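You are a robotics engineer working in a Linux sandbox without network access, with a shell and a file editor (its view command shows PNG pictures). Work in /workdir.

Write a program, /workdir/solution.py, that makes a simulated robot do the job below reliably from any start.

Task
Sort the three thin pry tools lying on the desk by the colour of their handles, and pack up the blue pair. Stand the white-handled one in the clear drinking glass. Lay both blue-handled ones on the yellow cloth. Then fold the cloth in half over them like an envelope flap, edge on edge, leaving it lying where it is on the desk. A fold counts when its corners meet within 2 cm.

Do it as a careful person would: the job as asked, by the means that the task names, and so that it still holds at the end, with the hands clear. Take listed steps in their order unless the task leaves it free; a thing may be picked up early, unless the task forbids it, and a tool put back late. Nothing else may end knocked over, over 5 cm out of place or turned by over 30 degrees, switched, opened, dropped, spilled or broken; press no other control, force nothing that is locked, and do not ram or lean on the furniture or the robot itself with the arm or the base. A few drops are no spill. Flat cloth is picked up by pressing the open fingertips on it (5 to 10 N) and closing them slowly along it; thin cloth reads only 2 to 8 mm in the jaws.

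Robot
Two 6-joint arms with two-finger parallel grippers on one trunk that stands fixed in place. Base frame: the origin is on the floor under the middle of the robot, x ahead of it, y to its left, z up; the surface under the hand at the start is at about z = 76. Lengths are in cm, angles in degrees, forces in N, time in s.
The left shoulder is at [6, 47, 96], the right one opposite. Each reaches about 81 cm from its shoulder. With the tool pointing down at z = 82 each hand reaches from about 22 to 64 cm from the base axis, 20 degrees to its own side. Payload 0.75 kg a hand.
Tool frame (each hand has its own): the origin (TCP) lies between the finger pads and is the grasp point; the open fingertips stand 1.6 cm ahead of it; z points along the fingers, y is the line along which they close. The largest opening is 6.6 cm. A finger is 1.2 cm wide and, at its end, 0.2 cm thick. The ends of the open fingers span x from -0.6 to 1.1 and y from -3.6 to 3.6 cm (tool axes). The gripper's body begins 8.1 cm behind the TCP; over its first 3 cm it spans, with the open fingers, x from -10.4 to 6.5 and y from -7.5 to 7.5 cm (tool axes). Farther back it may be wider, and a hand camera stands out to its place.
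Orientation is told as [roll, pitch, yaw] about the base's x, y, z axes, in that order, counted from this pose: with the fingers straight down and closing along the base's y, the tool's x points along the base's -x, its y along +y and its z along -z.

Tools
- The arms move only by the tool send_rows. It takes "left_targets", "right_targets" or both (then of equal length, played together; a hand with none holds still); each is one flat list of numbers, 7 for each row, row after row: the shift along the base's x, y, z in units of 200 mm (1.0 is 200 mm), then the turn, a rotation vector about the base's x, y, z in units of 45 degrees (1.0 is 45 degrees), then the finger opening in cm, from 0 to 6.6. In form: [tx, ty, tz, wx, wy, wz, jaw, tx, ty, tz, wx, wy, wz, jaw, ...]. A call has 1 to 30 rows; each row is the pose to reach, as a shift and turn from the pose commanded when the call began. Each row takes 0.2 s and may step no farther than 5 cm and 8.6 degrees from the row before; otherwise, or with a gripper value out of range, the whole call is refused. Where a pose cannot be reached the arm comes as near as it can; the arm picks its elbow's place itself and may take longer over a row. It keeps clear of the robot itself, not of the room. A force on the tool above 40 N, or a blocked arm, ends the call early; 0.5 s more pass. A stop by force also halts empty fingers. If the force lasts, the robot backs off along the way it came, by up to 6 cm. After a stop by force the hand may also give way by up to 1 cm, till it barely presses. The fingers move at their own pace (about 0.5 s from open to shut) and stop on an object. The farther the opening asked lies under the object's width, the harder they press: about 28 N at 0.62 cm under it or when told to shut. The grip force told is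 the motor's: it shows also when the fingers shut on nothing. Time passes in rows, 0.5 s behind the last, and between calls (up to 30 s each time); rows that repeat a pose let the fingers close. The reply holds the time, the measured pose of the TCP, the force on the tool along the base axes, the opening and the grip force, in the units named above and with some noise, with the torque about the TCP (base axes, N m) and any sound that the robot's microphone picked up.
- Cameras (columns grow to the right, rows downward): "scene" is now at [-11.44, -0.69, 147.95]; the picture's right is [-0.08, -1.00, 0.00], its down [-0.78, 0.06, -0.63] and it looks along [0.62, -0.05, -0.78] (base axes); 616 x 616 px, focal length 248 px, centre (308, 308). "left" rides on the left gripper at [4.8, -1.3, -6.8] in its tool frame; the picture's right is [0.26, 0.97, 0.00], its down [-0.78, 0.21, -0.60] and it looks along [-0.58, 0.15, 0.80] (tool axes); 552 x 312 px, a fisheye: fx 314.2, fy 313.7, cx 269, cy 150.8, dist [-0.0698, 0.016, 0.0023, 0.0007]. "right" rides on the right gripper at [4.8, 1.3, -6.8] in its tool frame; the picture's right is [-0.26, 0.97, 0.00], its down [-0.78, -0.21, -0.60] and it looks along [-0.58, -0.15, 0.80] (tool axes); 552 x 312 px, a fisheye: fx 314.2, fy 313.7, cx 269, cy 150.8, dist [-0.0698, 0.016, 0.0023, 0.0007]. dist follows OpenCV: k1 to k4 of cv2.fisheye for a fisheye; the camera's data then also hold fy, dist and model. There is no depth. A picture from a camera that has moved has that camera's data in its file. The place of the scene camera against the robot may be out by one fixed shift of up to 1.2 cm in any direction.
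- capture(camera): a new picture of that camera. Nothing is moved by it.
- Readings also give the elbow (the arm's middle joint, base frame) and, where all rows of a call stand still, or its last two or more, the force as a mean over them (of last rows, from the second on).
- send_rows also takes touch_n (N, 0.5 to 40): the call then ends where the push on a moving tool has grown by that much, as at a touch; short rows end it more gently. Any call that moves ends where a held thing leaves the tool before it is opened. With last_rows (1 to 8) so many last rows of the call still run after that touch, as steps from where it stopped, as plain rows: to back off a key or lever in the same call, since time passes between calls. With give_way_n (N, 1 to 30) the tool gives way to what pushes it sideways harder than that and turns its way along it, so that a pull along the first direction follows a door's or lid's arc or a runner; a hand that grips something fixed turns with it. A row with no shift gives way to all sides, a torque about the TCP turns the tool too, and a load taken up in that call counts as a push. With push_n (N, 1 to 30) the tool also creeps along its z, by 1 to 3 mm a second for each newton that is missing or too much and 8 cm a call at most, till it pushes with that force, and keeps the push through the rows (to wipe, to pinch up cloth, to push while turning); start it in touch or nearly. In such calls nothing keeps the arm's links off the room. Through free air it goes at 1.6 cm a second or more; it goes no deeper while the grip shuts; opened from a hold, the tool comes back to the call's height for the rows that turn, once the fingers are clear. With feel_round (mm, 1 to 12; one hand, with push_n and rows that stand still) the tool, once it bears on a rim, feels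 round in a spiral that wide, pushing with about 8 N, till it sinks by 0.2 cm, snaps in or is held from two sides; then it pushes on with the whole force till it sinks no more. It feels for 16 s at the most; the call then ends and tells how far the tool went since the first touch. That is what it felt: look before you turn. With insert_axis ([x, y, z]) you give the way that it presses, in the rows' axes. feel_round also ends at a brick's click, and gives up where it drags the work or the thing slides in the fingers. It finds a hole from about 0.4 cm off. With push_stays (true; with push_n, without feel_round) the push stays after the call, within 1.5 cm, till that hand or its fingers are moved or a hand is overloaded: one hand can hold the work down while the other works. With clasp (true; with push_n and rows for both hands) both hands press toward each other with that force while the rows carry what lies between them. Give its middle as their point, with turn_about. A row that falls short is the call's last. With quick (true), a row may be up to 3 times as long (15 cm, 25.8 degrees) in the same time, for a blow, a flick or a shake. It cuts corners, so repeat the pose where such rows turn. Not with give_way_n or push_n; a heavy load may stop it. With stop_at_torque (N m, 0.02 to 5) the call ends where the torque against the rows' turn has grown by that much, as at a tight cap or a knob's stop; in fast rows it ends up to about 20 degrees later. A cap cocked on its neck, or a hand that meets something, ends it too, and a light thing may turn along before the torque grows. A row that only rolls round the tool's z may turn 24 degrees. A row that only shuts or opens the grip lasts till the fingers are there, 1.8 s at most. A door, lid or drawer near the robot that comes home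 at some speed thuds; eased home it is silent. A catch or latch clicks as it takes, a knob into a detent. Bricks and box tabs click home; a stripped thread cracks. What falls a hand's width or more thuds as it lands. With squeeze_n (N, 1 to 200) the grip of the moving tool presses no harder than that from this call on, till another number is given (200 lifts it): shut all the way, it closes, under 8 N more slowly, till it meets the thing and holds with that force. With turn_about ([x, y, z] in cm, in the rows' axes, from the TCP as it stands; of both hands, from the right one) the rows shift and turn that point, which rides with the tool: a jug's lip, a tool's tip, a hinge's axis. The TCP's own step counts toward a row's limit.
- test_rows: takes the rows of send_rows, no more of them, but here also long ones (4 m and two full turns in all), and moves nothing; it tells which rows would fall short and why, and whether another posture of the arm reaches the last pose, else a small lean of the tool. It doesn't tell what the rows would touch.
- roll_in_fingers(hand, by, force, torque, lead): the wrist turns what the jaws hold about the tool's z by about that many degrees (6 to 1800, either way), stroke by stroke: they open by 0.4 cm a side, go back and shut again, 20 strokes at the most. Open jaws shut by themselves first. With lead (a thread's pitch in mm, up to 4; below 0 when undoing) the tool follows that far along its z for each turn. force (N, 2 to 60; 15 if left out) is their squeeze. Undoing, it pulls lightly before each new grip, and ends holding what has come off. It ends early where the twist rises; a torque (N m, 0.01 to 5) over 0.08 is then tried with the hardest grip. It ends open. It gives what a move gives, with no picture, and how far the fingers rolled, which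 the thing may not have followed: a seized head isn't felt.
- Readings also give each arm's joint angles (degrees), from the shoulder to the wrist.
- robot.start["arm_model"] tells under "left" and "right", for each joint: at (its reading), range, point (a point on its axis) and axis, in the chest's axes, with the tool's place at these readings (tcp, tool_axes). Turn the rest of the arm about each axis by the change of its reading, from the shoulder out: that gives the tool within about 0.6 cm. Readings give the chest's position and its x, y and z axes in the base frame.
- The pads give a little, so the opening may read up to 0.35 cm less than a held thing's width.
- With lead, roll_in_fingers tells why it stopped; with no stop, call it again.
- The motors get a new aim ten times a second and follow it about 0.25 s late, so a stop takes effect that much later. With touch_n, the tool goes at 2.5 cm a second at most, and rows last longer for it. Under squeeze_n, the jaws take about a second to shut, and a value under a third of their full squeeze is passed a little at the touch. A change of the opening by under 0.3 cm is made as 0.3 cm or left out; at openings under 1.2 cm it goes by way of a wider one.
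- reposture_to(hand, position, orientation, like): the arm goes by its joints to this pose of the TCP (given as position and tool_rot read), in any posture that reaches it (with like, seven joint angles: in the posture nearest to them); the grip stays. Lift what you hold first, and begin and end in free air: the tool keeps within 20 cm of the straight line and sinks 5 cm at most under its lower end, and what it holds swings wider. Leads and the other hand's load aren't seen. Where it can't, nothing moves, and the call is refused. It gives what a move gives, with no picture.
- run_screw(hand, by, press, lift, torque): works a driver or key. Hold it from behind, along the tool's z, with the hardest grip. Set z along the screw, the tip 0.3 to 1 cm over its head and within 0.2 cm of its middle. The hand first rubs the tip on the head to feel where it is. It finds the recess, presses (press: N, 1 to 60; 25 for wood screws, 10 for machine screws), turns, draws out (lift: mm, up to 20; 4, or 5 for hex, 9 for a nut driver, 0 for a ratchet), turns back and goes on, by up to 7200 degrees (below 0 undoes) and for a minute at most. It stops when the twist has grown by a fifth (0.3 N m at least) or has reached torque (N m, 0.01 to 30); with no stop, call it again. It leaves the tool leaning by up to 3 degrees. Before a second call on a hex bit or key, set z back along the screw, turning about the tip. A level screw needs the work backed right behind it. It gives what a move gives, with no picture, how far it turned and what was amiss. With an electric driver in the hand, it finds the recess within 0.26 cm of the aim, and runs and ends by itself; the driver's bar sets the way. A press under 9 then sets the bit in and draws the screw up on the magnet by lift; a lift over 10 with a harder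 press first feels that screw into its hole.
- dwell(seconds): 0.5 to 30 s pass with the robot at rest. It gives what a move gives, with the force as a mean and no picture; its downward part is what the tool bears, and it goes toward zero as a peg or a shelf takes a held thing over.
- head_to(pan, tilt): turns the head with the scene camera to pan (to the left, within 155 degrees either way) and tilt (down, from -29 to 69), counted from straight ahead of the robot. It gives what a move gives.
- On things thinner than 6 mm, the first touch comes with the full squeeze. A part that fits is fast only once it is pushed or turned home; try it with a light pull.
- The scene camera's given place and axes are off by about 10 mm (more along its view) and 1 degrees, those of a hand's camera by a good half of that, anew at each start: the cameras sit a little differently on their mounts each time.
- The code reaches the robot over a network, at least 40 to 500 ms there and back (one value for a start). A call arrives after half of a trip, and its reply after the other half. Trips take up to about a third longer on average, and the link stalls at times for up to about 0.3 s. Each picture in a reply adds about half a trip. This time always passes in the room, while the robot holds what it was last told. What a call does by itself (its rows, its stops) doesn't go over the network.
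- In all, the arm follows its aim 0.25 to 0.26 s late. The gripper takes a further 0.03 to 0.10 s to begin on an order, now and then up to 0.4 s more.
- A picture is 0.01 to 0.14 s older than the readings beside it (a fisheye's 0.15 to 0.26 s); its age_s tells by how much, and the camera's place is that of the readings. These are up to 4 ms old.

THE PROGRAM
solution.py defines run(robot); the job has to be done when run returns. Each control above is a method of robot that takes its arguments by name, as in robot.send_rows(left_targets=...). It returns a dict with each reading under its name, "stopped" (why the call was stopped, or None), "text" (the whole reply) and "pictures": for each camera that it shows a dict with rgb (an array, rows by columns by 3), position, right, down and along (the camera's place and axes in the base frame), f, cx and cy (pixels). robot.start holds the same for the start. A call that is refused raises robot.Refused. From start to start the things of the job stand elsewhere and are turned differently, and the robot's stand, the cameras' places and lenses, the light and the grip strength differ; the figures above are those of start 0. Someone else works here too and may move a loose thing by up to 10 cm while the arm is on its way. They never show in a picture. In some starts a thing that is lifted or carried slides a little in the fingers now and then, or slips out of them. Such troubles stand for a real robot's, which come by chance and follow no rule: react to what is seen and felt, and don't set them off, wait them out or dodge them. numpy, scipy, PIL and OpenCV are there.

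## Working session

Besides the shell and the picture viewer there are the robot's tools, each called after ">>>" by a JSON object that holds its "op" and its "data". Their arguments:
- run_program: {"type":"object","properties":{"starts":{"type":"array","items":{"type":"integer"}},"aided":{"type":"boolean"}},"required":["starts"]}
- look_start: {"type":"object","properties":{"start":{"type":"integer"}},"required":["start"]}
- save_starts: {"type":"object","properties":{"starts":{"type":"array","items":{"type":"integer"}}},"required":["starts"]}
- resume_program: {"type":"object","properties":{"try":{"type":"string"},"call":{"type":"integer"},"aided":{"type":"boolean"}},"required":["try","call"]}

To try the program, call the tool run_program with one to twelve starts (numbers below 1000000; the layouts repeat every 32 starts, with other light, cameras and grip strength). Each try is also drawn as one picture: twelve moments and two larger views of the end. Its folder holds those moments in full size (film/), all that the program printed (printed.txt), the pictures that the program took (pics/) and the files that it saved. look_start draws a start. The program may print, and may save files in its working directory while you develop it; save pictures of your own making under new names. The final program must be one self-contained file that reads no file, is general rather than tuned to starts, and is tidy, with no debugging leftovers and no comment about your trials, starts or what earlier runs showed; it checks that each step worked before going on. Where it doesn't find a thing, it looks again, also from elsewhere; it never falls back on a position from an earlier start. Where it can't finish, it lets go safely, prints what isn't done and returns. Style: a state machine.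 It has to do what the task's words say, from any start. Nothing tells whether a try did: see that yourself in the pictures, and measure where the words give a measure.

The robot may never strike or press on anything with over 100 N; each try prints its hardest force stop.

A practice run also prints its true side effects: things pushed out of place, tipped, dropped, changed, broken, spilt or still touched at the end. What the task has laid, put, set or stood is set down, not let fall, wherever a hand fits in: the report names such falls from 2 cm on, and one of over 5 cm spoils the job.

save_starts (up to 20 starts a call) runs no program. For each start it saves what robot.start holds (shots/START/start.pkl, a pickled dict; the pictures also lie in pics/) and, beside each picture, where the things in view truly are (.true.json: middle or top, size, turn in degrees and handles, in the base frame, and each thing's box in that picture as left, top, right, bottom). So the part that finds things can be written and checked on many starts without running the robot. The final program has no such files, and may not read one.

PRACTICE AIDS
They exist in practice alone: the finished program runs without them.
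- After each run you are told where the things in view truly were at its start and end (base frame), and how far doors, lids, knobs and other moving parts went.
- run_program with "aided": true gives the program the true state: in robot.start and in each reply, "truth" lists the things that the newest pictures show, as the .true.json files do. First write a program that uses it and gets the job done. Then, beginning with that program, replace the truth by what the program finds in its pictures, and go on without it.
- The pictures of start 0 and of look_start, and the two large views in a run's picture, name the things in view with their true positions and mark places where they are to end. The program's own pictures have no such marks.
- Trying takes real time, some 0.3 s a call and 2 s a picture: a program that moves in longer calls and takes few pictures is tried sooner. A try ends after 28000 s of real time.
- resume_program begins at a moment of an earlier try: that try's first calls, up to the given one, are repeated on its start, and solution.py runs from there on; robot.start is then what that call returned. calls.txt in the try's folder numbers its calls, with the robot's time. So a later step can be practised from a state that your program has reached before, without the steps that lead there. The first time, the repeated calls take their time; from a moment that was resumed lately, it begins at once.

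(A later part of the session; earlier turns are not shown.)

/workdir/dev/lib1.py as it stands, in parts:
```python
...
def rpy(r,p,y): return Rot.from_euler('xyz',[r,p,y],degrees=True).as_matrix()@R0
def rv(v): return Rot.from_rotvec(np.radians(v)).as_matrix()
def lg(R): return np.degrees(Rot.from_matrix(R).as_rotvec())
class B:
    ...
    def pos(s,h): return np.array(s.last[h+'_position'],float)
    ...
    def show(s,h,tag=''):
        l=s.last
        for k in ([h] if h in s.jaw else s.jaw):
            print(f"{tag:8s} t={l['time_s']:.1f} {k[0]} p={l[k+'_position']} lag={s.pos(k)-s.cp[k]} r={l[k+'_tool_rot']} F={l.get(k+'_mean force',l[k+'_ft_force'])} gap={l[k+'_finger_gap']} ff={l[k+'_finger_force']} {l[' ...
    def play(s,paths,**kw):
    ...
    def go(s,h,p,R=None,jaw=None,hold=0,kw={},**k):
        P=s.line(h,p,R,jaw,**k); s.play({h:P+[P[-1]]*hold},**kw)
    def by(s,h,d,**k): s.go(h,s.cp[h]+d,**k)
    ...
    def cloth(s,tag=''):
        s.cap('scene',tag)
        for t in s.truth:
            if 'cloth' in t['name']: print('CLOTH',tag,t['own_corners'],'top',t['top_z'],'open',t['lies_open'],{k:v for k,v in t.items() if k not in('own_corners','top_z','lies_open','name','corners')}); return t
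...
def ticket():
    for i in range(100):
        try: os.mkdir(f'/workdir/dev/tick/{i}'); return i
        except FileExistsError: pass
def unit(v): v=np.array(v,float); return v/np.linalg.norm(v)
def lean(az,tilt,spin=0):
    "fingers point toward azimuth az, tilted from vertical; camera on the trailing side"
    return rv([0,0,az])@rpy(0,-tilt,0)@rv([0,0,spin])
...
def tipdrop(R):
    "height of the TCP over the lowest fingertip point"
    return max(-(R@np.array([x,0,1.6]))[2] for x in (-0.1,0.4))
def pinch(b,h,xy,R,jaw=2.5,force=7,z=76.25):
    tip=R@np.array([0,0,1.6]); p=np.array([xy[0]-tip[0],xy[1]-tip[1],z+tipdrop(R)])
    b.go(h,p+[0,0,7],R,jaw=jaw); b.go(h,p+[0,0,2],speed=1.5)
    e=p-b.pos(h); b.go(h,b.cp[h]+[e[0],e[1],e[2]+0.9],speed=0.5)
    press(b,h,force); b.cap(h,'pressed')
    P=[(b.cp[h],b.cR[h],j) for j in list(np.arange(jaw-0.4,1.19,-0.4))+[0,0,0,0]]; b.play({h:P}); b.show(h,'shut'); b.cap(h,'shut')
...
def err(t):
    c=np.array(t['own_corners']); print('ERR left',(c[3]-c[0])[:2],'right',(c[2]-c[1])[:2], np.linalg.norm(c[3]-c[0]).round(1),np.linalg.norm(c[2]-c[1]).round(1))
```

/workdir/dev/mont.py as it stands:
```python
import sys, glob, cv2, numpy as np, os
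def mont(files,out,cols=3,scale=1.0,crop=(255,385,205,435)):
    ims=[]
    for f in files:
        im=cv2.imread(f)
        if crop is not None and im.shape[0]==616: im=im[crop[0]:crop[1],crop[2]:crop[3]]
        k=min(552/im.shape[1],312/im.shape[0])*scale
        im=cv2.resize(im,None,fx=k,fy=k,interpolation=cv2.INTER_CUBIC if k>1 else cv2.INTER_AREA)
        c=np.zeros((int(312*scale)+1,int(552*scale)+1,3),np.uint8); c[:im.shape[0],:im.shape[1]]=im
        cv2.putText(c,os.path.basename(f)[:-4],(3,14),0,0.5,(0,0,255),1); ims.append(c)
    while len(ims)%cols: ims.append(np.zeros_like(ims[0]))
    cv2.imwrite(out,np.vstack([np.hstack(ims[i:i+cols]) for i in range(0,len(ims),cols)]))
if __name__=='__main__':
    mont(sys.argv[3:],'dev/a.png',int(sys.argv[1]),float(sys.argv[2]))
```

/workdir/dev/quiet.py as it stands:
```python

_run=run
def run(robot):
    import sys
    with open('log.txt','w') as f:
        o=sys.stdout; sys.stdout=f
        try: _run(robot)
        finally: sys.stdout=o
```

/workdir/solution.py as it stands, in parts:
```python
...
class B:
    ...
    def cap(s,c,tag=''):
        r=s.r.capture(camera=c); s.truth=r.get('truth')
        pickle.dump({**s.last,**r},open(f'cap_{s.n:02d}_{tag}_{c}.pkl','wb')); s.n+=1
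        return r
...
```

View /workdir/runs/010_start0/film.png

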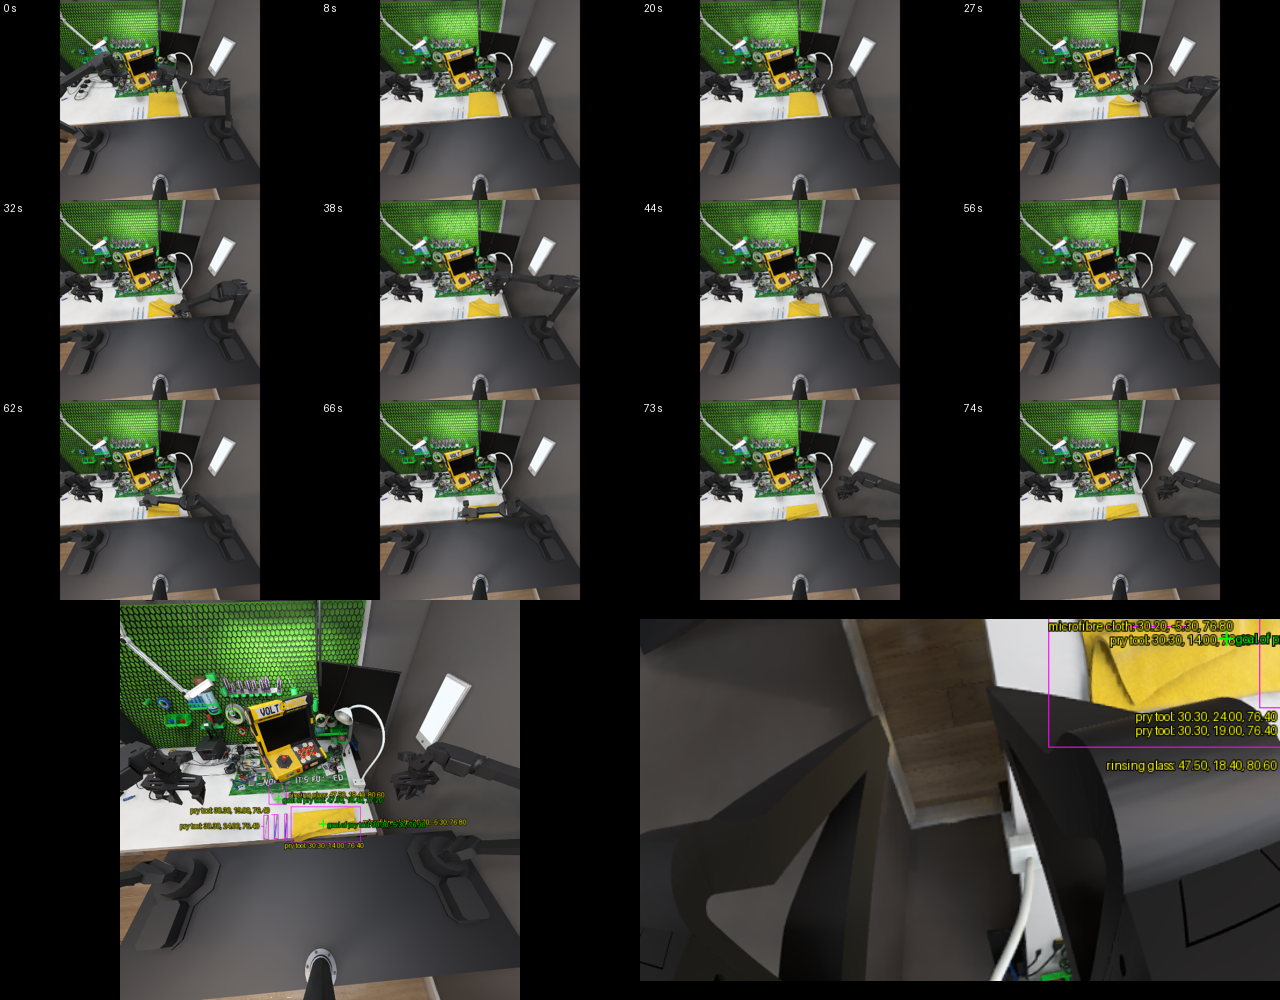

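```bash
cd /workdir; ls runs/010_start0/pics | grep png; python3 dev/mont.py 3 0.9 $(ls runs/010_start0/pics/*scene.png | tail -n +2)
```

```text
000_left.png
000_right.png
000_scene.png
002_scene.png
011_right.png
014_right.png
016_scene.png
018_scene.png
020_scene.png
022_scene.png
027_scene.png
037_right.png
040_right.png
042_scene.png
044_scene.png
046_scene.png
048_scene.png
053_scene.png
```

View /workdir/dev/a.png

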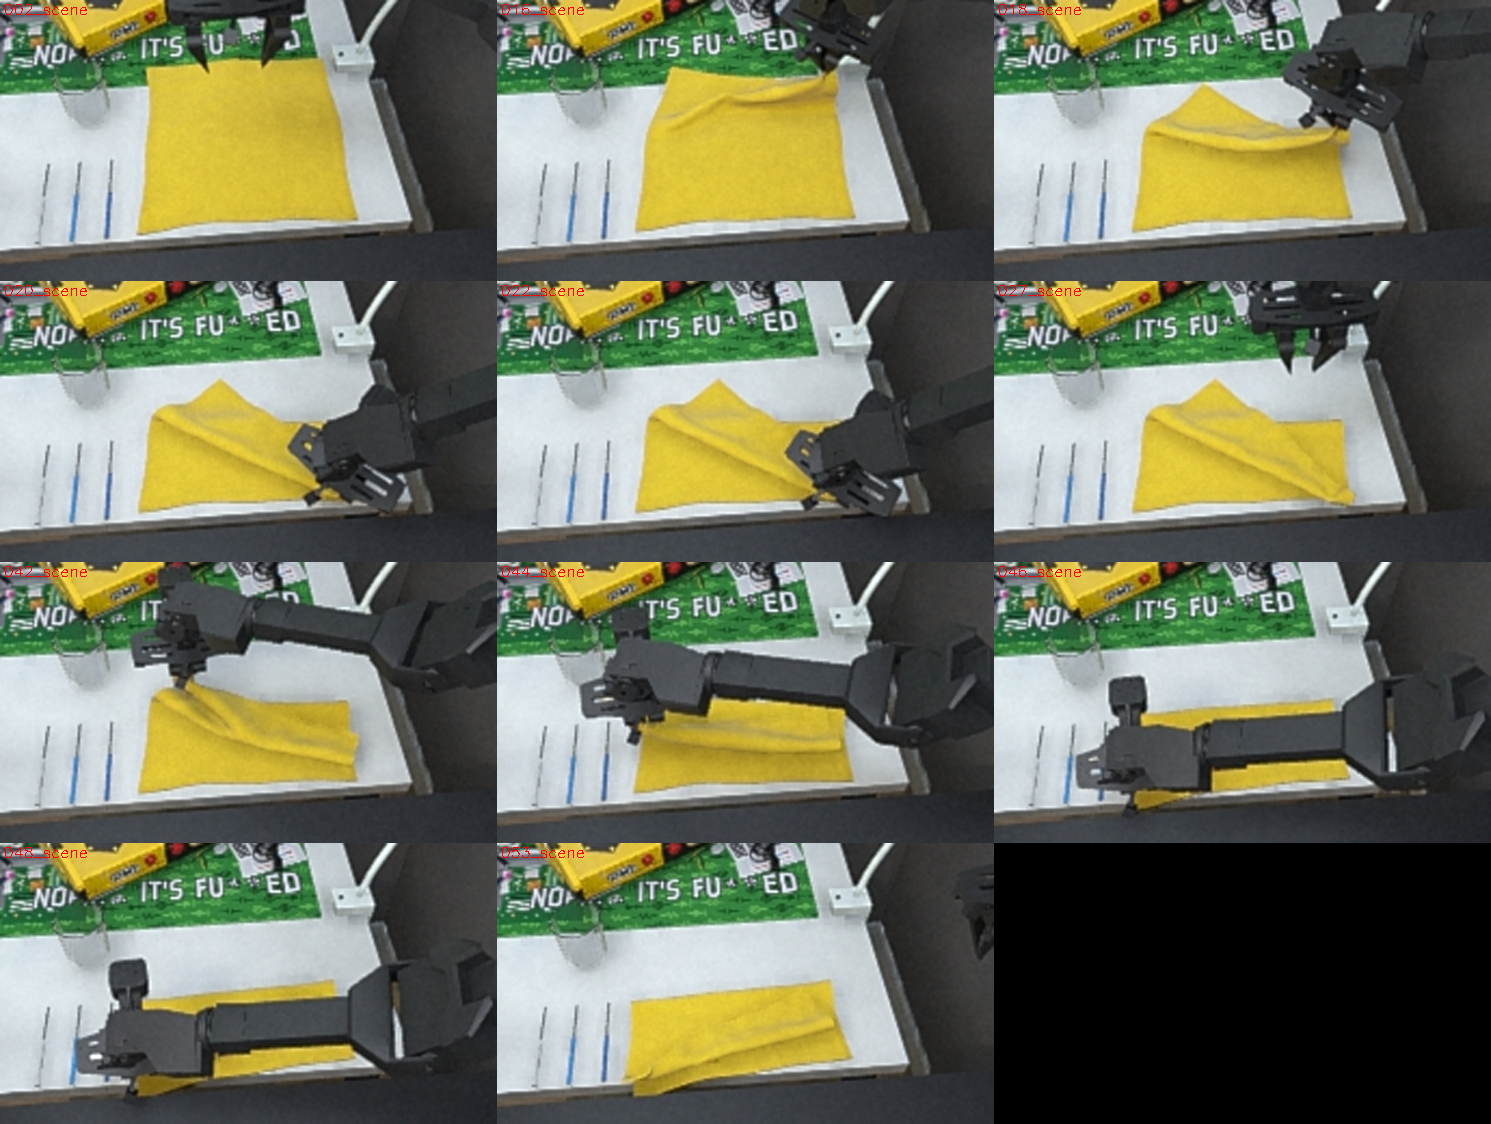

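```bash
cd /workdir; cat > dev/e7.py <<'EOF'
PAR=[dict(d=3.2,jaw=3.5,H=10,t1=20,az1=-45,H2=10,t2=20,az2=45,bow=0),
     dict(d=3.2,jaw=3.5,H=10,t1=20,az1=-45,H2=9,t2=20,az2=5,bow=-2),
     dict(d=3.2,jaw=3.5,H=10,t1=20,az1=-45,H2=7,t2=20,az2=45,bow=-2),
     dict(d=3.2,jaw=3.5,H=10,t1=20,az1=-45,H2=12,t2=20,az2=45,bow=-3)]
def carry(b,h,xy,R,height,zend,bow=0,speed=1.0):
    tip=R@np.array([0,0,1.6]); p1=np.array([xy[0]-tip[0],xy[1]-tip[1],zend+tipdrop(R)])
    p0=b.pos(h); Ra=b.cR[h]; w=lg(R@Ra.T); P=[]
    n=int(np.linalg.norm(p1-p0)*1.5/speed)
    side=unit([-(p1-p0)[1],(p1-p0)[0],0])*-1
    for k in range(1,n+1):
        s=k/n; u=0.5*s+0.25*(1-np.cos(np.pi*s)); sn=max(np.sin(np.pi*s),0)
        P.append((p0+(p1-p0)*u+[0,0,height*sn**0.8]+side*bow*sn,rv(w*u)@Ra,0))
    for i in range(3):
        b.play({h:P[i*n//3:(i+1)*n//3]}); b.cloth('carry')
        if b.last['stopped']: return
    e=p1-b.pos(h); b.go(h,b.cp[h]+e,speed=0.5); b.show(h,'there'); b.cloth('there')
def run(robot):
    k=ticket(); q=PAR[k]; print(k,q)
    b=B(robot); h='right'
    b.go('left',[25,40,105],rpy(0,0,0))
    c=np.array(b.cloth()['own_corners'])[:,:2]; d=q['d']/2**.5; e=2.5/2**.5
    pinch(b,h,c[2]+[-d,d],lean(-45,10),q['jaw'])
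    carry(b,h,c[1]+[e,e],lean(q['az1'],q['t1']),q['H'],77.2)
    b.go(h,None,jaw=3,n=4,hold=1); b.by(h,[0,0,8],speed=1.5)
    b.go(h,[35,-15,95],rpy(0,0,0)); t=b.cloth('first'); err(t); c=np.array(t['own_corners'])[:,:2]
    pinch(b,h,c[3]+[-q['d'],0],lean(5,15),q['jaw'])
    carry(b,h,c[0]+[e,-e],lean(q['az2'],q['t2']),q['H2'],77.2,q['bow'])
    b.go(h,None,jaw=3,n=4,hold=1); b.by(h,[0,0,8],speed=1.5)
    b.go(h,[25,-35,100],rpy(0,0,0)); t=b.cloth('second'); err(t)
EOF
cat > dev/mk.sh <<'EOF'
#!/bin/bash
cd /workdir; rm -rf dev/tick; mkdir -m 777 dev/tick; cat dev/lib1.py dev/$1.py dev/quiet.py > solution.py
EOF
chmod +x dev/mk.sh; dev/mk.sh e7
```

```text
(no output)
```

>>> {"op": "run_program", "data": {"starts": [0,32,64,96], "aided": true}}

```text
start 0: the program ran to its end; ended at 77 s after 48 calls; force stops 0; side effects: none; picture: runs/012_start0/film.png
truly, at the start (base frame, cm): pry tool middle [30.3, 24.0, 76.4], turned -90.0 degrees; beaker top [47.5, 18.4, 77.2], turned -120.0 degrees; pry tool middle [30.3, 19.0, 76.4], turned -90.0 degrees; microfibre cloth middle [40.3, -7.3, 76.3], its own corners [[23.8, 9.7, 76.3], [23.5, -22.7, 76.4], [55.8, -23.5, 76.5], [56.0, 8.7, 76.7]], 100% lying open; pry tool middle [30.3, 14.0, 76.4], turned -90.0 degrees; right desk area top [40.2, -7.2, 76.0], turned -90.0 degrees; rinsing glass middle [47.5, 18.4, 80.6], turned -120.0 degrees; task lamp switch middle [54.6, -26.2, 78.8], slid to 0.0 (shut 0.0, open 0.7); joystick middle [66.9, 14.8, 89.3], turned to -0.0 degrees (shut 0.0, open -12.0); coin button middle [67.9, 27.0, 87.5], slid to -0.0 (shut 0.0, open 0.3); start button middle [64.6, 7.4, 81.1], slid to -0.0 (shut 0.0, open 0.3); select button middle [67.5, 2.4, 81.1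], slid to -0.0 (shut 0.0, open 0.3); b button middle [72.7, 3.9, 85.8], slid to -0.0 (shut 0.0, open 0.3); arcade control panel middle [72.1, 8.9, 85.3], turned to -0.0 degrees (shut 0.0, open 75.0); screen link lead middle [78.6, 31.4, 98.8]; a button middle [74.9, 0.8, 86.0], slid to -0.0 (shut 0.0, open 0.3)
truly, at the end (base frame, cm): pry tool middle [30.3, 24.0, 76.4], turned -90.0 degrees; beaker top [47.5, 18.4, 77.2], turned -120.0 degrees; pry tool middle [30.3, 19.0, 76.4], turned -90.0 degrees; microfibre cloth middle [30.4, -6.6, 76.8], its own corners [[24.1, 9.1, 76.3], [24.3, -22.7, 76.5], [30.3, -20.8, 77.4], [28.3, 9.2, 78.3]], 43% lying open; pry tool middle [30.3, 14.0, 76.4], turned -90.0 degrees; right desk area top [40.2, -7.2, 76.0], turned -90.0 degrees; task lamp switch middle [54.6, -26.2, 78.8], slid to 0.0 (shut 0.0, open 0.7); rinsing glass middle [47.5, 18.4, 80.6], turned -120.0 degrees
truly, parts that move: task lamp switch slides from 0 (shut) to 7 (open) mm: 0 at the start, 0 to 0 on the way, 0 at the end; joystick turns from 0 (shut) to -12 (open) degrees: -0 at the start, -0 to -0 on the way, -0 at the end; coin button slides from 0 (shut) to 3 (open) mm: -0 at the start, -0 to -0 on the way, -0 at the end; start button slides from 0 (shut) to 3 (open) mm: -0 at the start, -0 to -0 on the way, -0 at the end; select button slides from 0 (shut) to 3 (open) mm: -0 at the start, -0 to -0 on the way, -0 at the end; b button slides from 0 (shut) to 3 (open) mm: -0 at the start, -0 to -0 on the way, -0 at the end; arcade control panel turns from 0 (shut) to 75 (open) degrees: -0 at the start, -0 to -0 on the way, -0 at the end; a button slides from 0 (shut) to 3 (open) mm: -0 at the start, -0 to -0 on the way, -0 at the end

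start 32: the program ran to its end; ended at 86 s after 46 calls; force stops 0; side effects: none; picture: runs/012_start32/film.png
truly, at the start (base frame, cm): pry tool middle [30.3, 24.0, 76.4], turned -90.0 degrees; beaker top [47.5, 18.4, 77.2], turned -120.0 degrees; pry tool middle [30.3, 19.0, 76.4], turned -90.0 degrees; microfibre cloth middle [40.3, -7.3, 76.3], its own corners [[23.8, 9.7, 76.3], [23.5, -22.7, 76.4], [55.8, -23.5, 76.5], [56.0, 8.8, 76.7]], 100% lying open; pry tool middle [30.3, 14.0, 76.4], turned -90.0 degrees; right desk area top [40.2, -7.2, 76.0], turned -90.0 degrees; coin button middle [67.9, 27.0, 87.5], slid to -0.0 (shut 0.0, open 0.3); rinsing glass middle [47.5, 18.4, 80.6], turned -120.0 degrees; nippers handle middle [60.3, 46.7, 76.7], turned to -0.0 degrees (shut 0.0, open 14.0); blue nippers middle [63.2, 45.8, 76.7], turned -129.0 degrees; circuit board middle [65.9, 39.8, 76.9], turned -38.0 degrees; joystick middle [66.9, 14.8, 89.3], turned to -0.0 degrees (shut 0.0, open -12.0); screen link lead middle [78.6, 31.4, 98.8]; video plug middle [69.1, 42.5, 76.8], turned -38.0 degrees; board power plug middle [70.2, 41.0, 76.7], turned -38.0 degrees; barrel plug middle [71.9, 36.7, 76.7], turned -139.0 degrees
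truly, at the end (base frame, cm): pry tool middle [30.3, 24.0, 76.4], turned -90.0 degrees; beaker top [47.5, 18.4, 77.2], turned -120.0 degrees; pry tool middle [30.3, 19.0, 76.4], turned -90.0 degrees; microfibre cloth middle [30.1, -6.6, 76.8], its own corners [[24.7, 9.7, 76.3], [24.2, -22.5, 76.4], [29.0, -20.8, 77.4], [27.8, 9.4, 78.2]], 44% lying open; pry tool middle [30.3, 14.0, 76.4], turned -90.0 degrees; right desk area top [40.2, -7.2, 76.0], turned -90.0 degrees; rinsing glass middle [47.5, 18.4, 80.6], turned -120.0 degrees
truly, parts that move: coin button slides from 0 (shut) to 3 (open) mm: -0 at the start, -0 to -0 on the way, -0 at the end; nippers handle turns from 0 (shut) to 14 (open) degrees: -0 at the start, -0 to -0 on the way, -0 at the end; joystick turns from 0 (shut) to -12 (open) degrees: -0 at the start, -0 to -0 on the way, -0 at the end; select button slides from 0 (shut) to 3 (open) mm: -0 at the start, -0 to -0 on the way, -0 at the end; r button slides from 0 (shut) to 3 (open) mm: -0 at the start, -0 to -0 on the way, -0 at the end; start button slides from 0 (shut) to 3 (open) mm: -0 at the start, -0 to -0 on the way, -0 at the end; a button slides from 0 (shut) to 3 (open) mm: -0 at the start, -0 to -0 on the way, -0 at the end; b button slides from 0 (shut) to 3 (open) mm: -0 at the start, -0 to -0 on the way, -0 at the end

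start 64: the program ran to its end; ended at 74 s after 47 calls; force stops 0; side effects: none; picture: runs/012_start64/film.png
truly, at the start (base frame, cm): pry tool middle [30.3, 24.0, 76.4], turned -90.0 degrees; beaker top [47.5, 18.4, 77.2], turned -120.0 degrees; pry tool middle [30.3, 19.0, 76.4], turned -90.0 degrees; microfibre cloth middle [40.3, -7.3, 76.3], its own corners [[23.8, 9.7, 76.3], [23.5, -22.7, 76.4], [55.8, -23.5, 76.5], [56.0, 8.7, 76.7]], 100% lying open; pry tool middle [30.3, 14.0, 76.4], turned -90.0 degrees; right desk area top [40.2, -7.2, 76.0], turned -90.0 degrees; rinsing glass middle [47.5, 18.4, 80.6], turned -120.0 degrees; coin button middle [67.9, 27.0, 87.5], slid to -0.0 (shut 0.0, open 0.3); joystick middle [66.9, 14.8, 89.3], turned to -0.0 degrees (shut 0.0, open -12.0); start button middle [64.6, 7.4, 81.1], slid to -0.0 (shut 0.0, open 0.3); select button middle [67.5, 2.4, 81.1], slid to -0.0 (shut 0.0, open 0.3); nippers handle middle [60.3, 46.7, 76.7], turned to -0.0 degrees (shut 0.0, open 14.0); blue nippers middle [63.2, 45.8, 76.7], turned -129.0 degrees; circuit board middle [65.9, 39.8, 76.9], turned -38.0 degrees; b button middle [72.7, 3.9, 85.8], slid to -0.0 (shut 0.0, open 0.3); screen link lead middle [78.6, 31.4, 98.8]
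truly, at the end (base frame, cm): pry tool middle [30.3, 24.0, 76.4], turned -90.0 degrees; beaker top [47.5, 18.4, 77.2], turned -120.0 degrees; pry tool middle [30.3, 19.0, 76.4], turned -90.0 degrees; microfibre cloth middle [29.9, -6.3, 76.8], its own corners [[24.2, 9.9, 76.3], [23.9, -22.3, 76.4], [28.6, -20.7, 77.4], [27.2, 10.1, 78.4]], 44% lying open; pry tool middle [30.3, 14.0, 76.4], turned -90.0 degrees; right desk area top [40.2, -7.2, 76.0], turned -90.0 degrees; rinsing glass middle [47.5, 18.4, 80.6], turned -120.0 degrees
truly, parts that move: coin button slides from 0 (shut) to 3 (open) mm: -0 at the start, -0 to -0 on the way, -0 at the end; joystick turns from 0 (shut) to -12 (open) degrees: -0 at the start, -0 to -0 on the way, -0 at the end; start button slides from 0 (shut) to 3 (open) mm: -0 at the start, -0 to -0 on the way, -0 at the end; select button slides from 0 (shut) to 3 (open) mm: -0 at the start, -0 to -0 on the way, -0 at the end; nippers handle turns from 0 (shut) to 14 (open) degrees: -0 at the start, -0 to -0 on the way, -0 at the end; b button slides from 0 (shut) to 3 (open) mm: -0 at the start, -0 to -0 on the way, -0 at the end; arcade control panel turns from 0 (shut) to 75 (open) degrees: -0 at the start, -0 to -0 on the way, -0 at the end; a button slides from 0 (shut) to 3 (open) mm: -0 at the start, -0 to -0 on the way, -0 at the end

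start 96: the program ran to its end; ended at 83 s after 47 calls; force stops 0; side effects: none; picture: runs/012_start96/film.png
truly, at the start (base frame, cm): pry tool middle [30.3, 24.0, 76.4], turned -90.0 degrees; pry tool middle [30.3, 19.0, 76.4], turned -90.0 degrees; microfibre cloth middle [40.3, -7.3, 76.3], its own corners [[23.8, 9.7, 76.3], [23.5, -22.7, 76.4], [55.8, -23.5, 76.5], [56.0, 8.7, 76.7]], 100% lying open; pry tool middle [30.3, 14.0, 76.4], turned -90.0 degrees; right desk area top [40.2, -7.2, 76.0], turned -90.0 degrees; rinsing glass middle [47.5, 18.4, 80.6], turned -120.0 degrees; joystick middle [66.9, 14.8, 89.3], turned to -0.0 degrees (shut 0.0, open -12.0); coin button middle [67.9, 27.0, 87.5], slid to -0.0 (shut 0.0, open 0.3); task lamp switch middle [54.6, -26.2, 78.8], slid to 0.0 (shut 0.0, open 0.7); start button middle [64.6, 7.4, 81.1], slid to -0.0 (shut 0.0, open 0.3); select button middle [67.5, 2.4, 81.1], slid to -0.0 (shut 0.0, open 0.3); arcade control panel middle [72.1, 8.9, 85.3], turned to -0.0 degrees (shut 0.0, open 75.0); circuit board middle [65.9, 39.8, 76.9], turned -38.0 degrees; nippers handle middle [60.3, 46.7, 76.7], turned to -0.0 degrees (shut 0.0, open 14.0); blue nippers middle [63.2, 45.8, 76.7], turned -129.0 degrees; b button middle [72.7, 3.9, 85.8], slid to -0.0 (shut 0.0, open 0.3)
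truly, at the end (base frame, cm): pry tool middle [30.3, 24.0, 76.4], turned -90.0 degrees; pry tool middle [30.3, 19.0, 76.4], turned -90.0 degrees; microfibre cloth middle [29.4, -5.5, 76.8], its own corners [[23.2, 10.4, 76.3], [23.3, -21.3, 76.5], [28.4, -19.7, 77.4], [28.9, 7.9, 77.9]], 44% lying open; pry tool middle [30.3, 14.0, 76.4], turned -90.0 degrees; right desk area top [40.2, -7.2, 76.0], turned -90.0 degrees; task lamp switch middle [54.6, -26.2, 78.8], slid to 0.0 (shut 0.0, open 0.7); rinsing glass middle [47.5, 18.4, 80.6], turned -120.0 degrees
truly, parts that move: joystick turns from 0 (shut) to -12 (open) degrees: -0 at the start, -0 to -0 on the way, -0 at the end; coin button slides from 0 (shut) to 3 (open) mm: -0 at the start, -0 to -0 on the way, -0 at the end; task lamp switch slides from 0 (shut) to 7 (open) mm: 0 at the start, 0 to 0 on the way, 0 at the end; start button slides from 0 (shut) to 3 (open) mm: -0 at the start, -0 to -0 on the way, -0 at the end; select button slides from 0 (shut) to 3 (open) mm: -0 at the start, -0 to -0 on the way, -0 at the end; arcade control panel turns from 0 (shut) to 75 (open) degrees: -0 at the start, -0 to -0 on the way, -0 at the end; nippers handle turns from 0 (shut) to 14 (open) degrees: -0 at the start, -0 to -0 on the way, -0 at the end; b button slides from 0 (shut) to 3 (open) mm: -0 at the start, -0 to -0 on the way, -0 at the end
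```

```bash
cd /workdir; for s in 0 32 64 96; do cut -c1-150 runs/012_start$s/log.txt | grep -v -e 'press f' -e pressed | sed 's/top .*//' ; done; python3 dev/mont.py 3 0.9 $(ls runs/012_start0/pics/*scene.png | tail -n 7) $(ls runs/012_start64/pics/*scene.png | tail -n 1)  $(ls runs/012_start96/pics/*scene.png | tail -n 1)
```

```text
0 {'d': 3.2, 'jaw': 3.5, 'H': 10, 't1': 20, 'az1': -45, 'H2': 10, 't2': 20, 'az2': 45, 'bow': 0}
CLOTH  [[23.8, 9.7, 76.3], [23.5, -22.7, 76.4], [55.8, -23.5, 76.5], [56.0, 8.7, 76.7]] 
shut     t=21.6 r p=[53.58, -20.92, 78.15] lag=[0.01 0.26 1.71] r=[1.7, -10.9, -44.8] F=[2.49, 3.0, 14.81] gap=0.7 ff=5.9 
CLOTH carry [[24.3, 9.4, 76.3], [24.3, -23.0, 76.4], [47.4, -23.8, 85.1], [55.8, 2.9, 76.7]] 
CLOTH carry [[24.3, 9.4, 76.3], [24.2, -23.0, 76.4], [35.7, -23.8, 86.7], [51.6, -3.8, 76.5]] 
CLOTH carry [[24.3, 9.4, 76.3], [24.0, -23.0, 76.4], [26.9, -23.3, 79.2], [47.8, -5.2, 76.5]] 
there    t=33.7 r p=[24.87, -20.56, 78.87] lag=[0.08 0.13 1.29] r=[1.3, -20.8, -45.4] F=[3.3, 4.8, 7.8] gap=0.59 ff=3.5 
CLOTH there [[24.3, 9.4, 76.3], [24.0, -23.0, 76.4], [26.7, -23.2, 78.5], [47.7, -5.4, 76.5]] 
CLOTH first [[24.3, 9.4, 76.3], [24.4, -22.9, 76.4], [21.8, -23.6, 78.2], [47.8, -5.4, 76.5]] 
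ERR left [ 23.5 -14.8] right [-2.6 -0.7] 27.8 3.2
shut     t=59.0 r p=[44.44, -5.39, 77.96] lag=[ 0.21 -0.01  1.51] r=[1.2, -16.1, 5.4] F=[1.93, 2.47, 11.01] gap=0.33 ff=27.7 
CLOTH carry [[24.4, 9.4, 76.3], [24.4, -22.9, 76.4], [25.0, -24.3, 77.9], [42.1, -2.1, 82.5]] 
CLOTH carry [[24.3, 9.4, 76.3], [24.4, -22.9, 76.4], [28.4, -23.0, 77.4], [34.3, 4.4, 83.7]] 
CLOTH carry [[23.8, 9.6, 76.3], [24.3, -22.7, 76.5], [30.3, -20.8, 77.4], [29.0, 9.0, 77.9]] 
there    t=69.0 r p=[25.63, 7.04, 78.72] lag=[ 0.1  -0.4   0.68] r=[0.9, -19.8, 44.6] F=[-1.5, -8.7, 6.4] gap=0.3 ff=28.2 
CLOTH there [[23.8, 9.6, 76.4], [24.3, -22.7, 76.5], [30.3, -20.8, 77.4], [28.7, 9.1, 78.1]] 
CLOTH second [[24.1, 9.1, 76.3], [24.3, -22.7, 76.5], [30.3, -20.8, 77.4], [28.3, 9.2, 78.3]] 
ERR left [4.2 0.1] right [6.  1.9] 4.7 6.4
3 {'d': 3.2, 'jaw': 3.5, 'H': 10, 't1': 20, 'az1': -45, 'H2': 12, 't2': 20, 'az2': 45, 'bow': -3}
CLOTH  [[23.8, 9.7, 76.3], [23.5, -22.7, 76.4], [55.8, -23.5, 76.5], [56.0, 8.8, 76.7]] 
shut     t=19.8 r p=[53.54, -21.03, 78.19] lag=[-0.15  0.14  1.36] r=[1.5, -10.8, -45.1] F=[-9.01, -4.33, 11.62] gap=0.39 ff=32.9 
CLOTH carry [[24.2, 9.3, 76.3], [24.4, -23.1, 76.4], [47.6, -23.6, 84.9], [55.7, 3.0, 76.7]] 
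CLOTH carry [[24.2, 9.3, 76.3], [24.3, -23.1, 76.4], [36.1, -23.5, 86.3], [51.5, -3.6, 76.5]] 
CLOTH carry [[24.2, 9.3, 76.3], [24.2, -23.1, 76.4], [27.3, -22.9, 79.0], [47.6, -4.8, 76.5]] 
there    t=34.4 r p=[24.85, -20.67, 78.91] lag=[-0.   -0.24  1.11] r=[1.0, -20.5, -45.1] F=[0.5, 0.4, 8.0] gap=0.37 ff=32.9 
CLOTH there [[24.2, 9.3, 76.3], [24.2, -23.1, 76.4], [27.1, -22.9, 78.5], [47.5, -4.8, 76.5]] 
CLOTH first [[24.2, 9.3, 76.3], [24.5, -23.0, 76.4], [22.9, -24.2, 77.9], [47.7, -4.8, 76.5]] 
ERR left [ 23.5 -14.1] right [-1.6 -1.2] 27.4 2.5
shut     t=62.9 r p=[44.2, -4.72, 77.92] lag=[ 0.05 -0.19  1.03] r=[1.1, -15.8, 5.1] F=[2.04, 2.25, 8.51] gap=0.53 ff=5.6 
CLOTH carry [[24.2, 9.3, 76.3], [24.5, -23.0, 76.4], [24.8, -24.6, 77.2], [40.5, -3.8, 84.1]] 
CLOTH carry [[24.2, 9.3, 76.3], [24.5, -23.0, 76.4], [27.2, -23.3, 77.4], [32.5, 2.6, 85.7]] 
CLOTH carry [[24.2, 9.3, 76.3], [24.5, -23.0, 76.4], [29.1, -21.5, 77.4], [28.4, 8.1, 77.5]] 
there    t=75.4 r p=[25.72, 7.18, 78.86] lag=[ 0.05 -0.78  0.24] r=[0.4, -19.7, 44.7] F=[-5.1, -20.7, 3.7] gap=0.29 ff=32.5 
CLOTH there [[24.4, 9.7, 76.3], [24.2, -22.6, 76.4], [29.0, -20.8, 77.4], [28.6, 8.4, 77.5]] 
CLOTH second [[24.7, 9.7, 76.3], [24.2, -22.5, 76.4], [29.0, -20.8, 77.4], [27.8, 9.4, 78.2]] 
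ERR left [ 3.1 -0.3] right [4.8 1.7] 3.6 5.2
2 {'d': 3.2, 'jaw': 3.5, 'H': 10, 't1': 20, 'az1': -45, 'H2': 7, 't2': 20, 'az2': 45, 'bow': -2}
CLOTH  [[23.8, 9.7, 76.3], [23.5, -22.7, 76.4], [55.8, -23.5, 76.5], [56.0, 8.7, 76.7]] 
shut     t=19.4 r p=[53.46, -21.03, 78.14] lag=[-0.04  0.19  1.58] r=[1.4, -10.9, -44.8] F=[0.39, 1.64, 12.98] gap=0.61 ff=8.2 
CLOTH carry [[24.3, 9.4, 76.3], [24.4, -23.1, 76.4], [47.0, -23.9, 85.4], [55.7, 2.6, 76.7]] 
CLOTH carry [[24.3, 9.4, 76.3], [24.3, -23.0, 76.4], [35.1, -23.8, 86.6], [51.3, -4.1, 76.5]] 
CLOTH carry [[24.3, 9.3, 76.3], [24.2, -23.1, 76.4], [26.7, -23.4, 79.3], [47.6, -5.2, 76.5]] 
there    t=31.0 r p=[24.91, -20.51, 78.92] lag=[0.11 0.   1.32] r=[1.0, -20.8, -45.3] F=[2.2, 3.0, 7.0] gap=0.42 ff=26.2 
CLOTH there [[24.3, 9.3, 76.3], [24.2, -23.0, 76.4], [26.7, -23.2, 78.5], [47.5, -5.4, 76.5]] 
CLOTH first [[24.3, 9.4, 76.3], [24.3, -23.0, 76.4], [22.1, -24.0, 78.1], [47.6, -5.3, 76.5]] 
ERR left [ 23.3 -14.7] right [-2.2 -1. ] 27.6 3.0
shut     t=55.8 r p=[44.12, -5.28, 77.96] lag=[ 0.14 -0.13  1.54] r=[1.0, -16.2, 5.0] F=[-4.56, -7.0, 10.87] gap=0.53 ff=3.9 
CLOTH carry [[24.3, 9.4, 76.3], [24.4, -23.0, 76.4], [23.3, -24.4, 78.0], [40.8, -3.8, 80.1]] 
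CLOTH carry [[24.3, 9.3, 76.3], [24.4, -23.0, 76.4], [24.9, -24.2, 77.4], [33.1, 2.2, 81.4]] 
CLOTH carry [[24.2, 9.4, 76.3], [24.4, -23.0, 76.4], [28.9, -21.6, 77.4], [28.8, 8.0, 77.8]] 
there    t=65.6 r p=[25.82, 7.4, 78.99] lag=[ 0.05 -0.62  0.48] r=[0.7, -19.7, 44.5] F=[-5.5, -20.4, 3.7] gap=0.3 ff=26.1 
CLOTH there [[24.3, 10.0, 76.3], [24.0, -22.3, 76.4], [28.6, -20.8, 77.4], [29.1, 8.5, 77.9]] 
CLOTH second [[24.2, 9.9, 76.3], [23.9, -22.3, 76.4], [28.6, -20.7, 77.4], [27.2, 10.1, 78.4]] 
ERR left [3.  0.2] right [4.7 1.6] 3.7 5.1
1 {'d': 3.2, 'jaw': 3.5, 'H': 10, 't1': 20, 'az1': -45, 'H2': 9, 't2': 20, 'az2': 5, 'bow': -2}
CLOTH  [[23.8, 9.7, 76.3], [23.5, -22.7, 76.4], [55.8, -23.5, 76.5], [56.0, 8.7, 76.7]] 
shut     t=21.9 r p=[53.56, -21.01, 78.16] lag=[-0.    0.18  1.41] r=[1.4, -10.8, -44.9] F=[-0.91, 0.27, 11.34] gap=0.66 ff=6.3 
CLOTH carry [[24.4, 9.4, 76.3], [24.2, -23.0, 76.4], [47.3, -23.6, 85.9], [55.8, 2.8, 76.7]] 
CLOTH carry [[24.4, 9.4, 76.3], [24.1, -23.0, 76.4], [35.6, -23.4, 87.4], [51.6, -3.8, 76.5]] 
CLOTH carry [[24.4, 9.4, 76.3], [23.8, -23.0, 76.4], [26.8, -23.0, 79.9], [47.8, -5.3, 76.5]] 
there    t=35.5 r p=[24.9, -20.5, 78.88] lag=[0.17 0.08 1.29] r=[1.5, -20.7, -45.5] F=[3.2, 5.1, 7.9] gap=0.43 ff=21.2 
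CLOTH there [[24.4, 9.4, 76.3], [23.8, -23.0, 76.4], [26.6, -22.7, 79.1], [47.7, -5.5, 76.5]] 
CLOTH first [[24.4, 9.4, 76.3], [24.2, -22.9, 76.4], [21.7, -23.6, 78.4], [47.8, -5.5, 76.5]] 
ERR left [ 23.4 -14.9] right [-2.5 -0.7] 27.7 3.3
shut     t=62.9 r p=[44.32, -5.44, 77.93] lag=[0.17 0.04 1.44] r=[1.3, -16.2, 5.1] F=[1.25, 0.91, 10.43] gap=0.61 ff=3.3 
CLOTH carry [[24.5, 9.4, 76.3], [24.2, -22.8, 76.4], [23.6, -24.2, 78.5], [40.9, -3.8, 81.0]] 
CLOTH carry [[24.3, 9.4, 76.3], [24.2, -22.9, 76.4], [27.0, -23.2, 77.5], [33.3, 1.3, 83.4]] 
CLOTH carry [[23.2, 10.1, 76.3], [23.9, -22.1, 76.5], [28.8, -20.4, 77.4], [29.0, 6.6, 77.8]] 
there    t=74.6 r p=[25.78, 7.76, 78.93] lag=[ 0.14 -0.53  0.43] r=[0.3, -20.3, 4.9] F=[-5.4, -26.4, 4.0] gap=0.34 ff=21.1 
CLOTH there [[23.2, 10.3, 76.4], [23.3, -21.3, 76.5], [28.4, -19.7, 77.4], [29.0, 7.0, 77.9]] 
CLOTH second [[23.2, 10.4, 76.3], [23.3, -21.3, 76.5], [28.4, -19.7, 77.4], [28.9, 7.9, 77.9]] 
ERR left [ 5.7 -2.5] right [5.1 1.6] 6.4 5.4
```

View /workdir/dev/a.png

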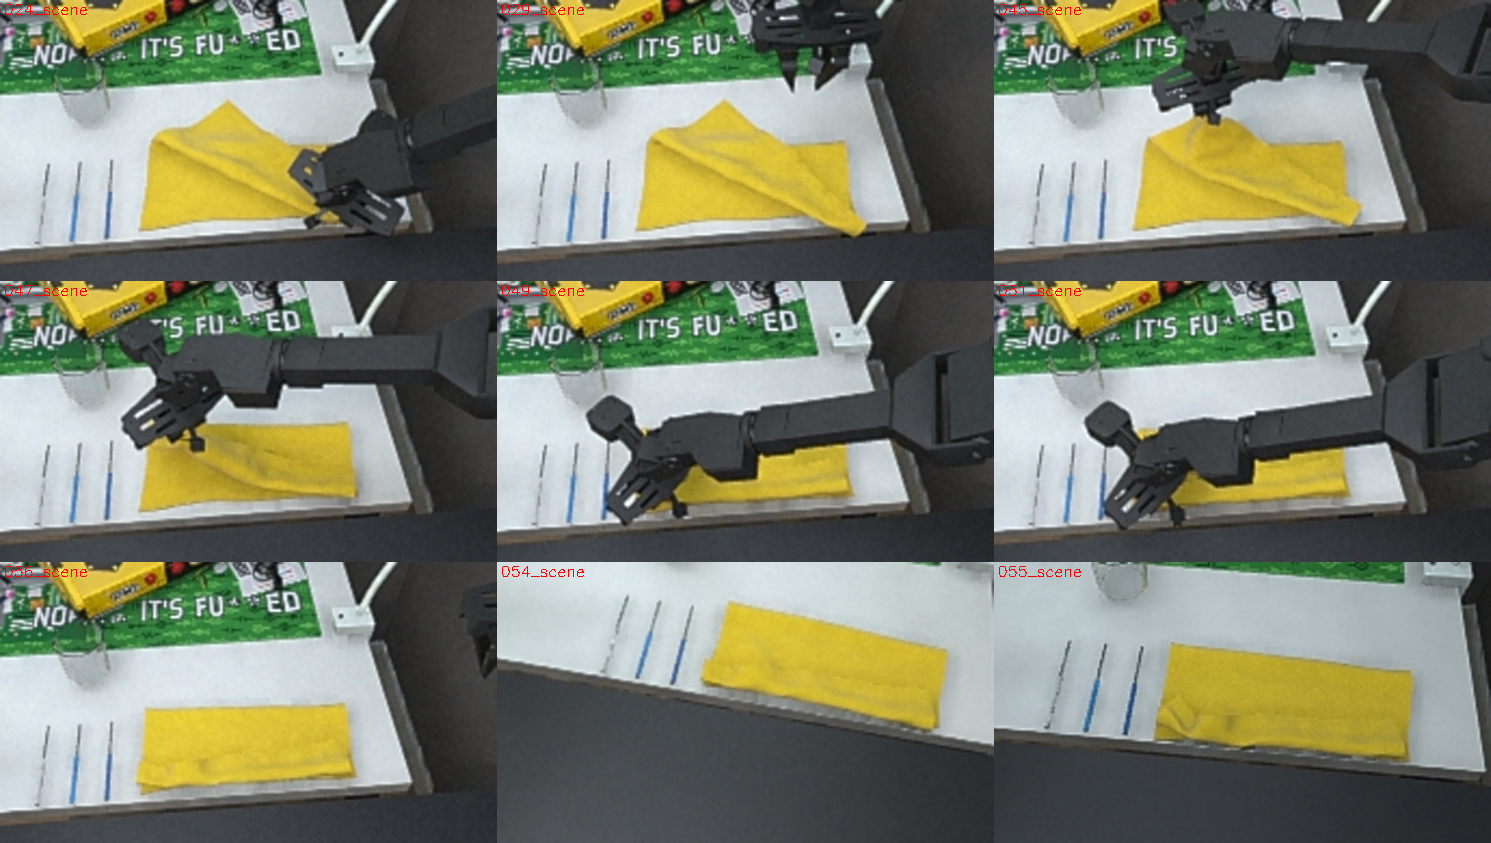

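```bash
cd /workdir
cat > dev/e8.py <<'EOF'
# a: along far edge, b: inward, phi: closing direction (0 along the edge, 45 along diagonal, 90 across edge)
PAR=[dict(a=2.3,b=0.5,phi=0,jaw=3.5),
     dict(a=3.2,b=0.3,phi=0,jaw=4.5),
     dict(a=1.3,b=1.3,phi=45,jaw=3.5),
     dict(a=0.6,b=0.6,phi=45,jaw=3.5),
     dict(a=1.5,b=1.5,phi=-45,jaw=3.0),
     dict(a=1.0,b=1.0,phi=0,jaw=3.5)]
def carry(b,h,xy,R,height,zend,bow=0,speed=1.0):
    tip=R@np.array([0,0,1.6]); p1=np.array([xy[0]-tip[0],xy[1]-tip[1],zend+tipdrop(R)])
    p0=b.pos(h); Ra=b.cR[h]; w=lg(R@Ra.T); P=[]
    n=int(np.linalg.norm(p1-p0)*1.5/speed)
    side=unit([-(p1-p0)[1],(p1-p0)[0],0])*-1
    for k in range(1,n+1):
        s=k/n; u=0.5*s+0.25*(1-np.cos(np.pi*s)); sn=max(np.sin(np.pi*s),0)
        P.append((p0+(p1-p0)*u+[0,0,height*sn**0.8]+side*bow*sn,rv(w*u)@Ra,0))
    for i in range(2):
        b.play({h:P[i*n//2:(i+1)*n//2]}); b.cap('scene')
        if b.last['stopped']: return
    e=p1-b.pos(h); b.go(h,b.cp[h]+e,speed=0.5); b.show(h,'there'); b.cloth('there')
def run(robot):
    k=ticket(); q=PAR[k]; print(k,q)
    b=B(robot); h='right'; A,Bb,phi=q['a'],q['b'],q['phi']
    b.go('left',[25,40,105],rpy(0,0,0))
    c=np.array(b.cloth()['own_corners'])[:,:2]
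    pinch(b,h,c[2]+[-Bb,A],lean(phi,15 if phi==0 else 10),q['jaw'])
    carry(b,h,c[1]+[Bb+0.3,A],lean(phi,20),10,77.2)
    b.go(h,None,jaw=3,n=4,hold=1); b.by(h,[0,0,8],speed=1.5)
    b.go(h,[35,-15,95],rpy(0,0,0)); t=b.cloth('first'); err(t); c=np.array(t['own_corners'])[:,:2]
    e1=unit(c[2]-c[3]); e2=np.array([e1[1],-e1[0]]); az=np.degrees(np.arctan2(-e2[1],-e2[0]))
    pinch(b,h,c[3]+A*e1+Bb*e2,lean(az-phi+(180 if phi==45 else 0),15 if phi==-45 else 0),q['jaw'])
    carry(b,h,c[0]+[Bb+0.3,-A],lean(-phi,20) if phi!=45 else lean(135,-20),8,77.2,-2)
    b.go(h,None,jaw=3,n=4,hold=1); b.by(h,[0,0,8],speed=1.5)
    b.go(h,[25,-35,100],rpy(0,0,0)); t=b.cloth('second'); err(t)
EOF
dev/mk.sh e8
cat > dev/lg.sh <<'EOF'
#!/bin/bash
for d in /workdir/runs/$1_*; do echo "== $(basename $d)"; grep -v -e 'press f' -e pressed -e 'CLOTH  ' $d/log.txt | sed -e 's/top .*//' -e 's/ lag=.*gap/ gap/' | cut -c1-150; done
EOF
chmod +x dev/lg.sh
```

```text
(no output)
```

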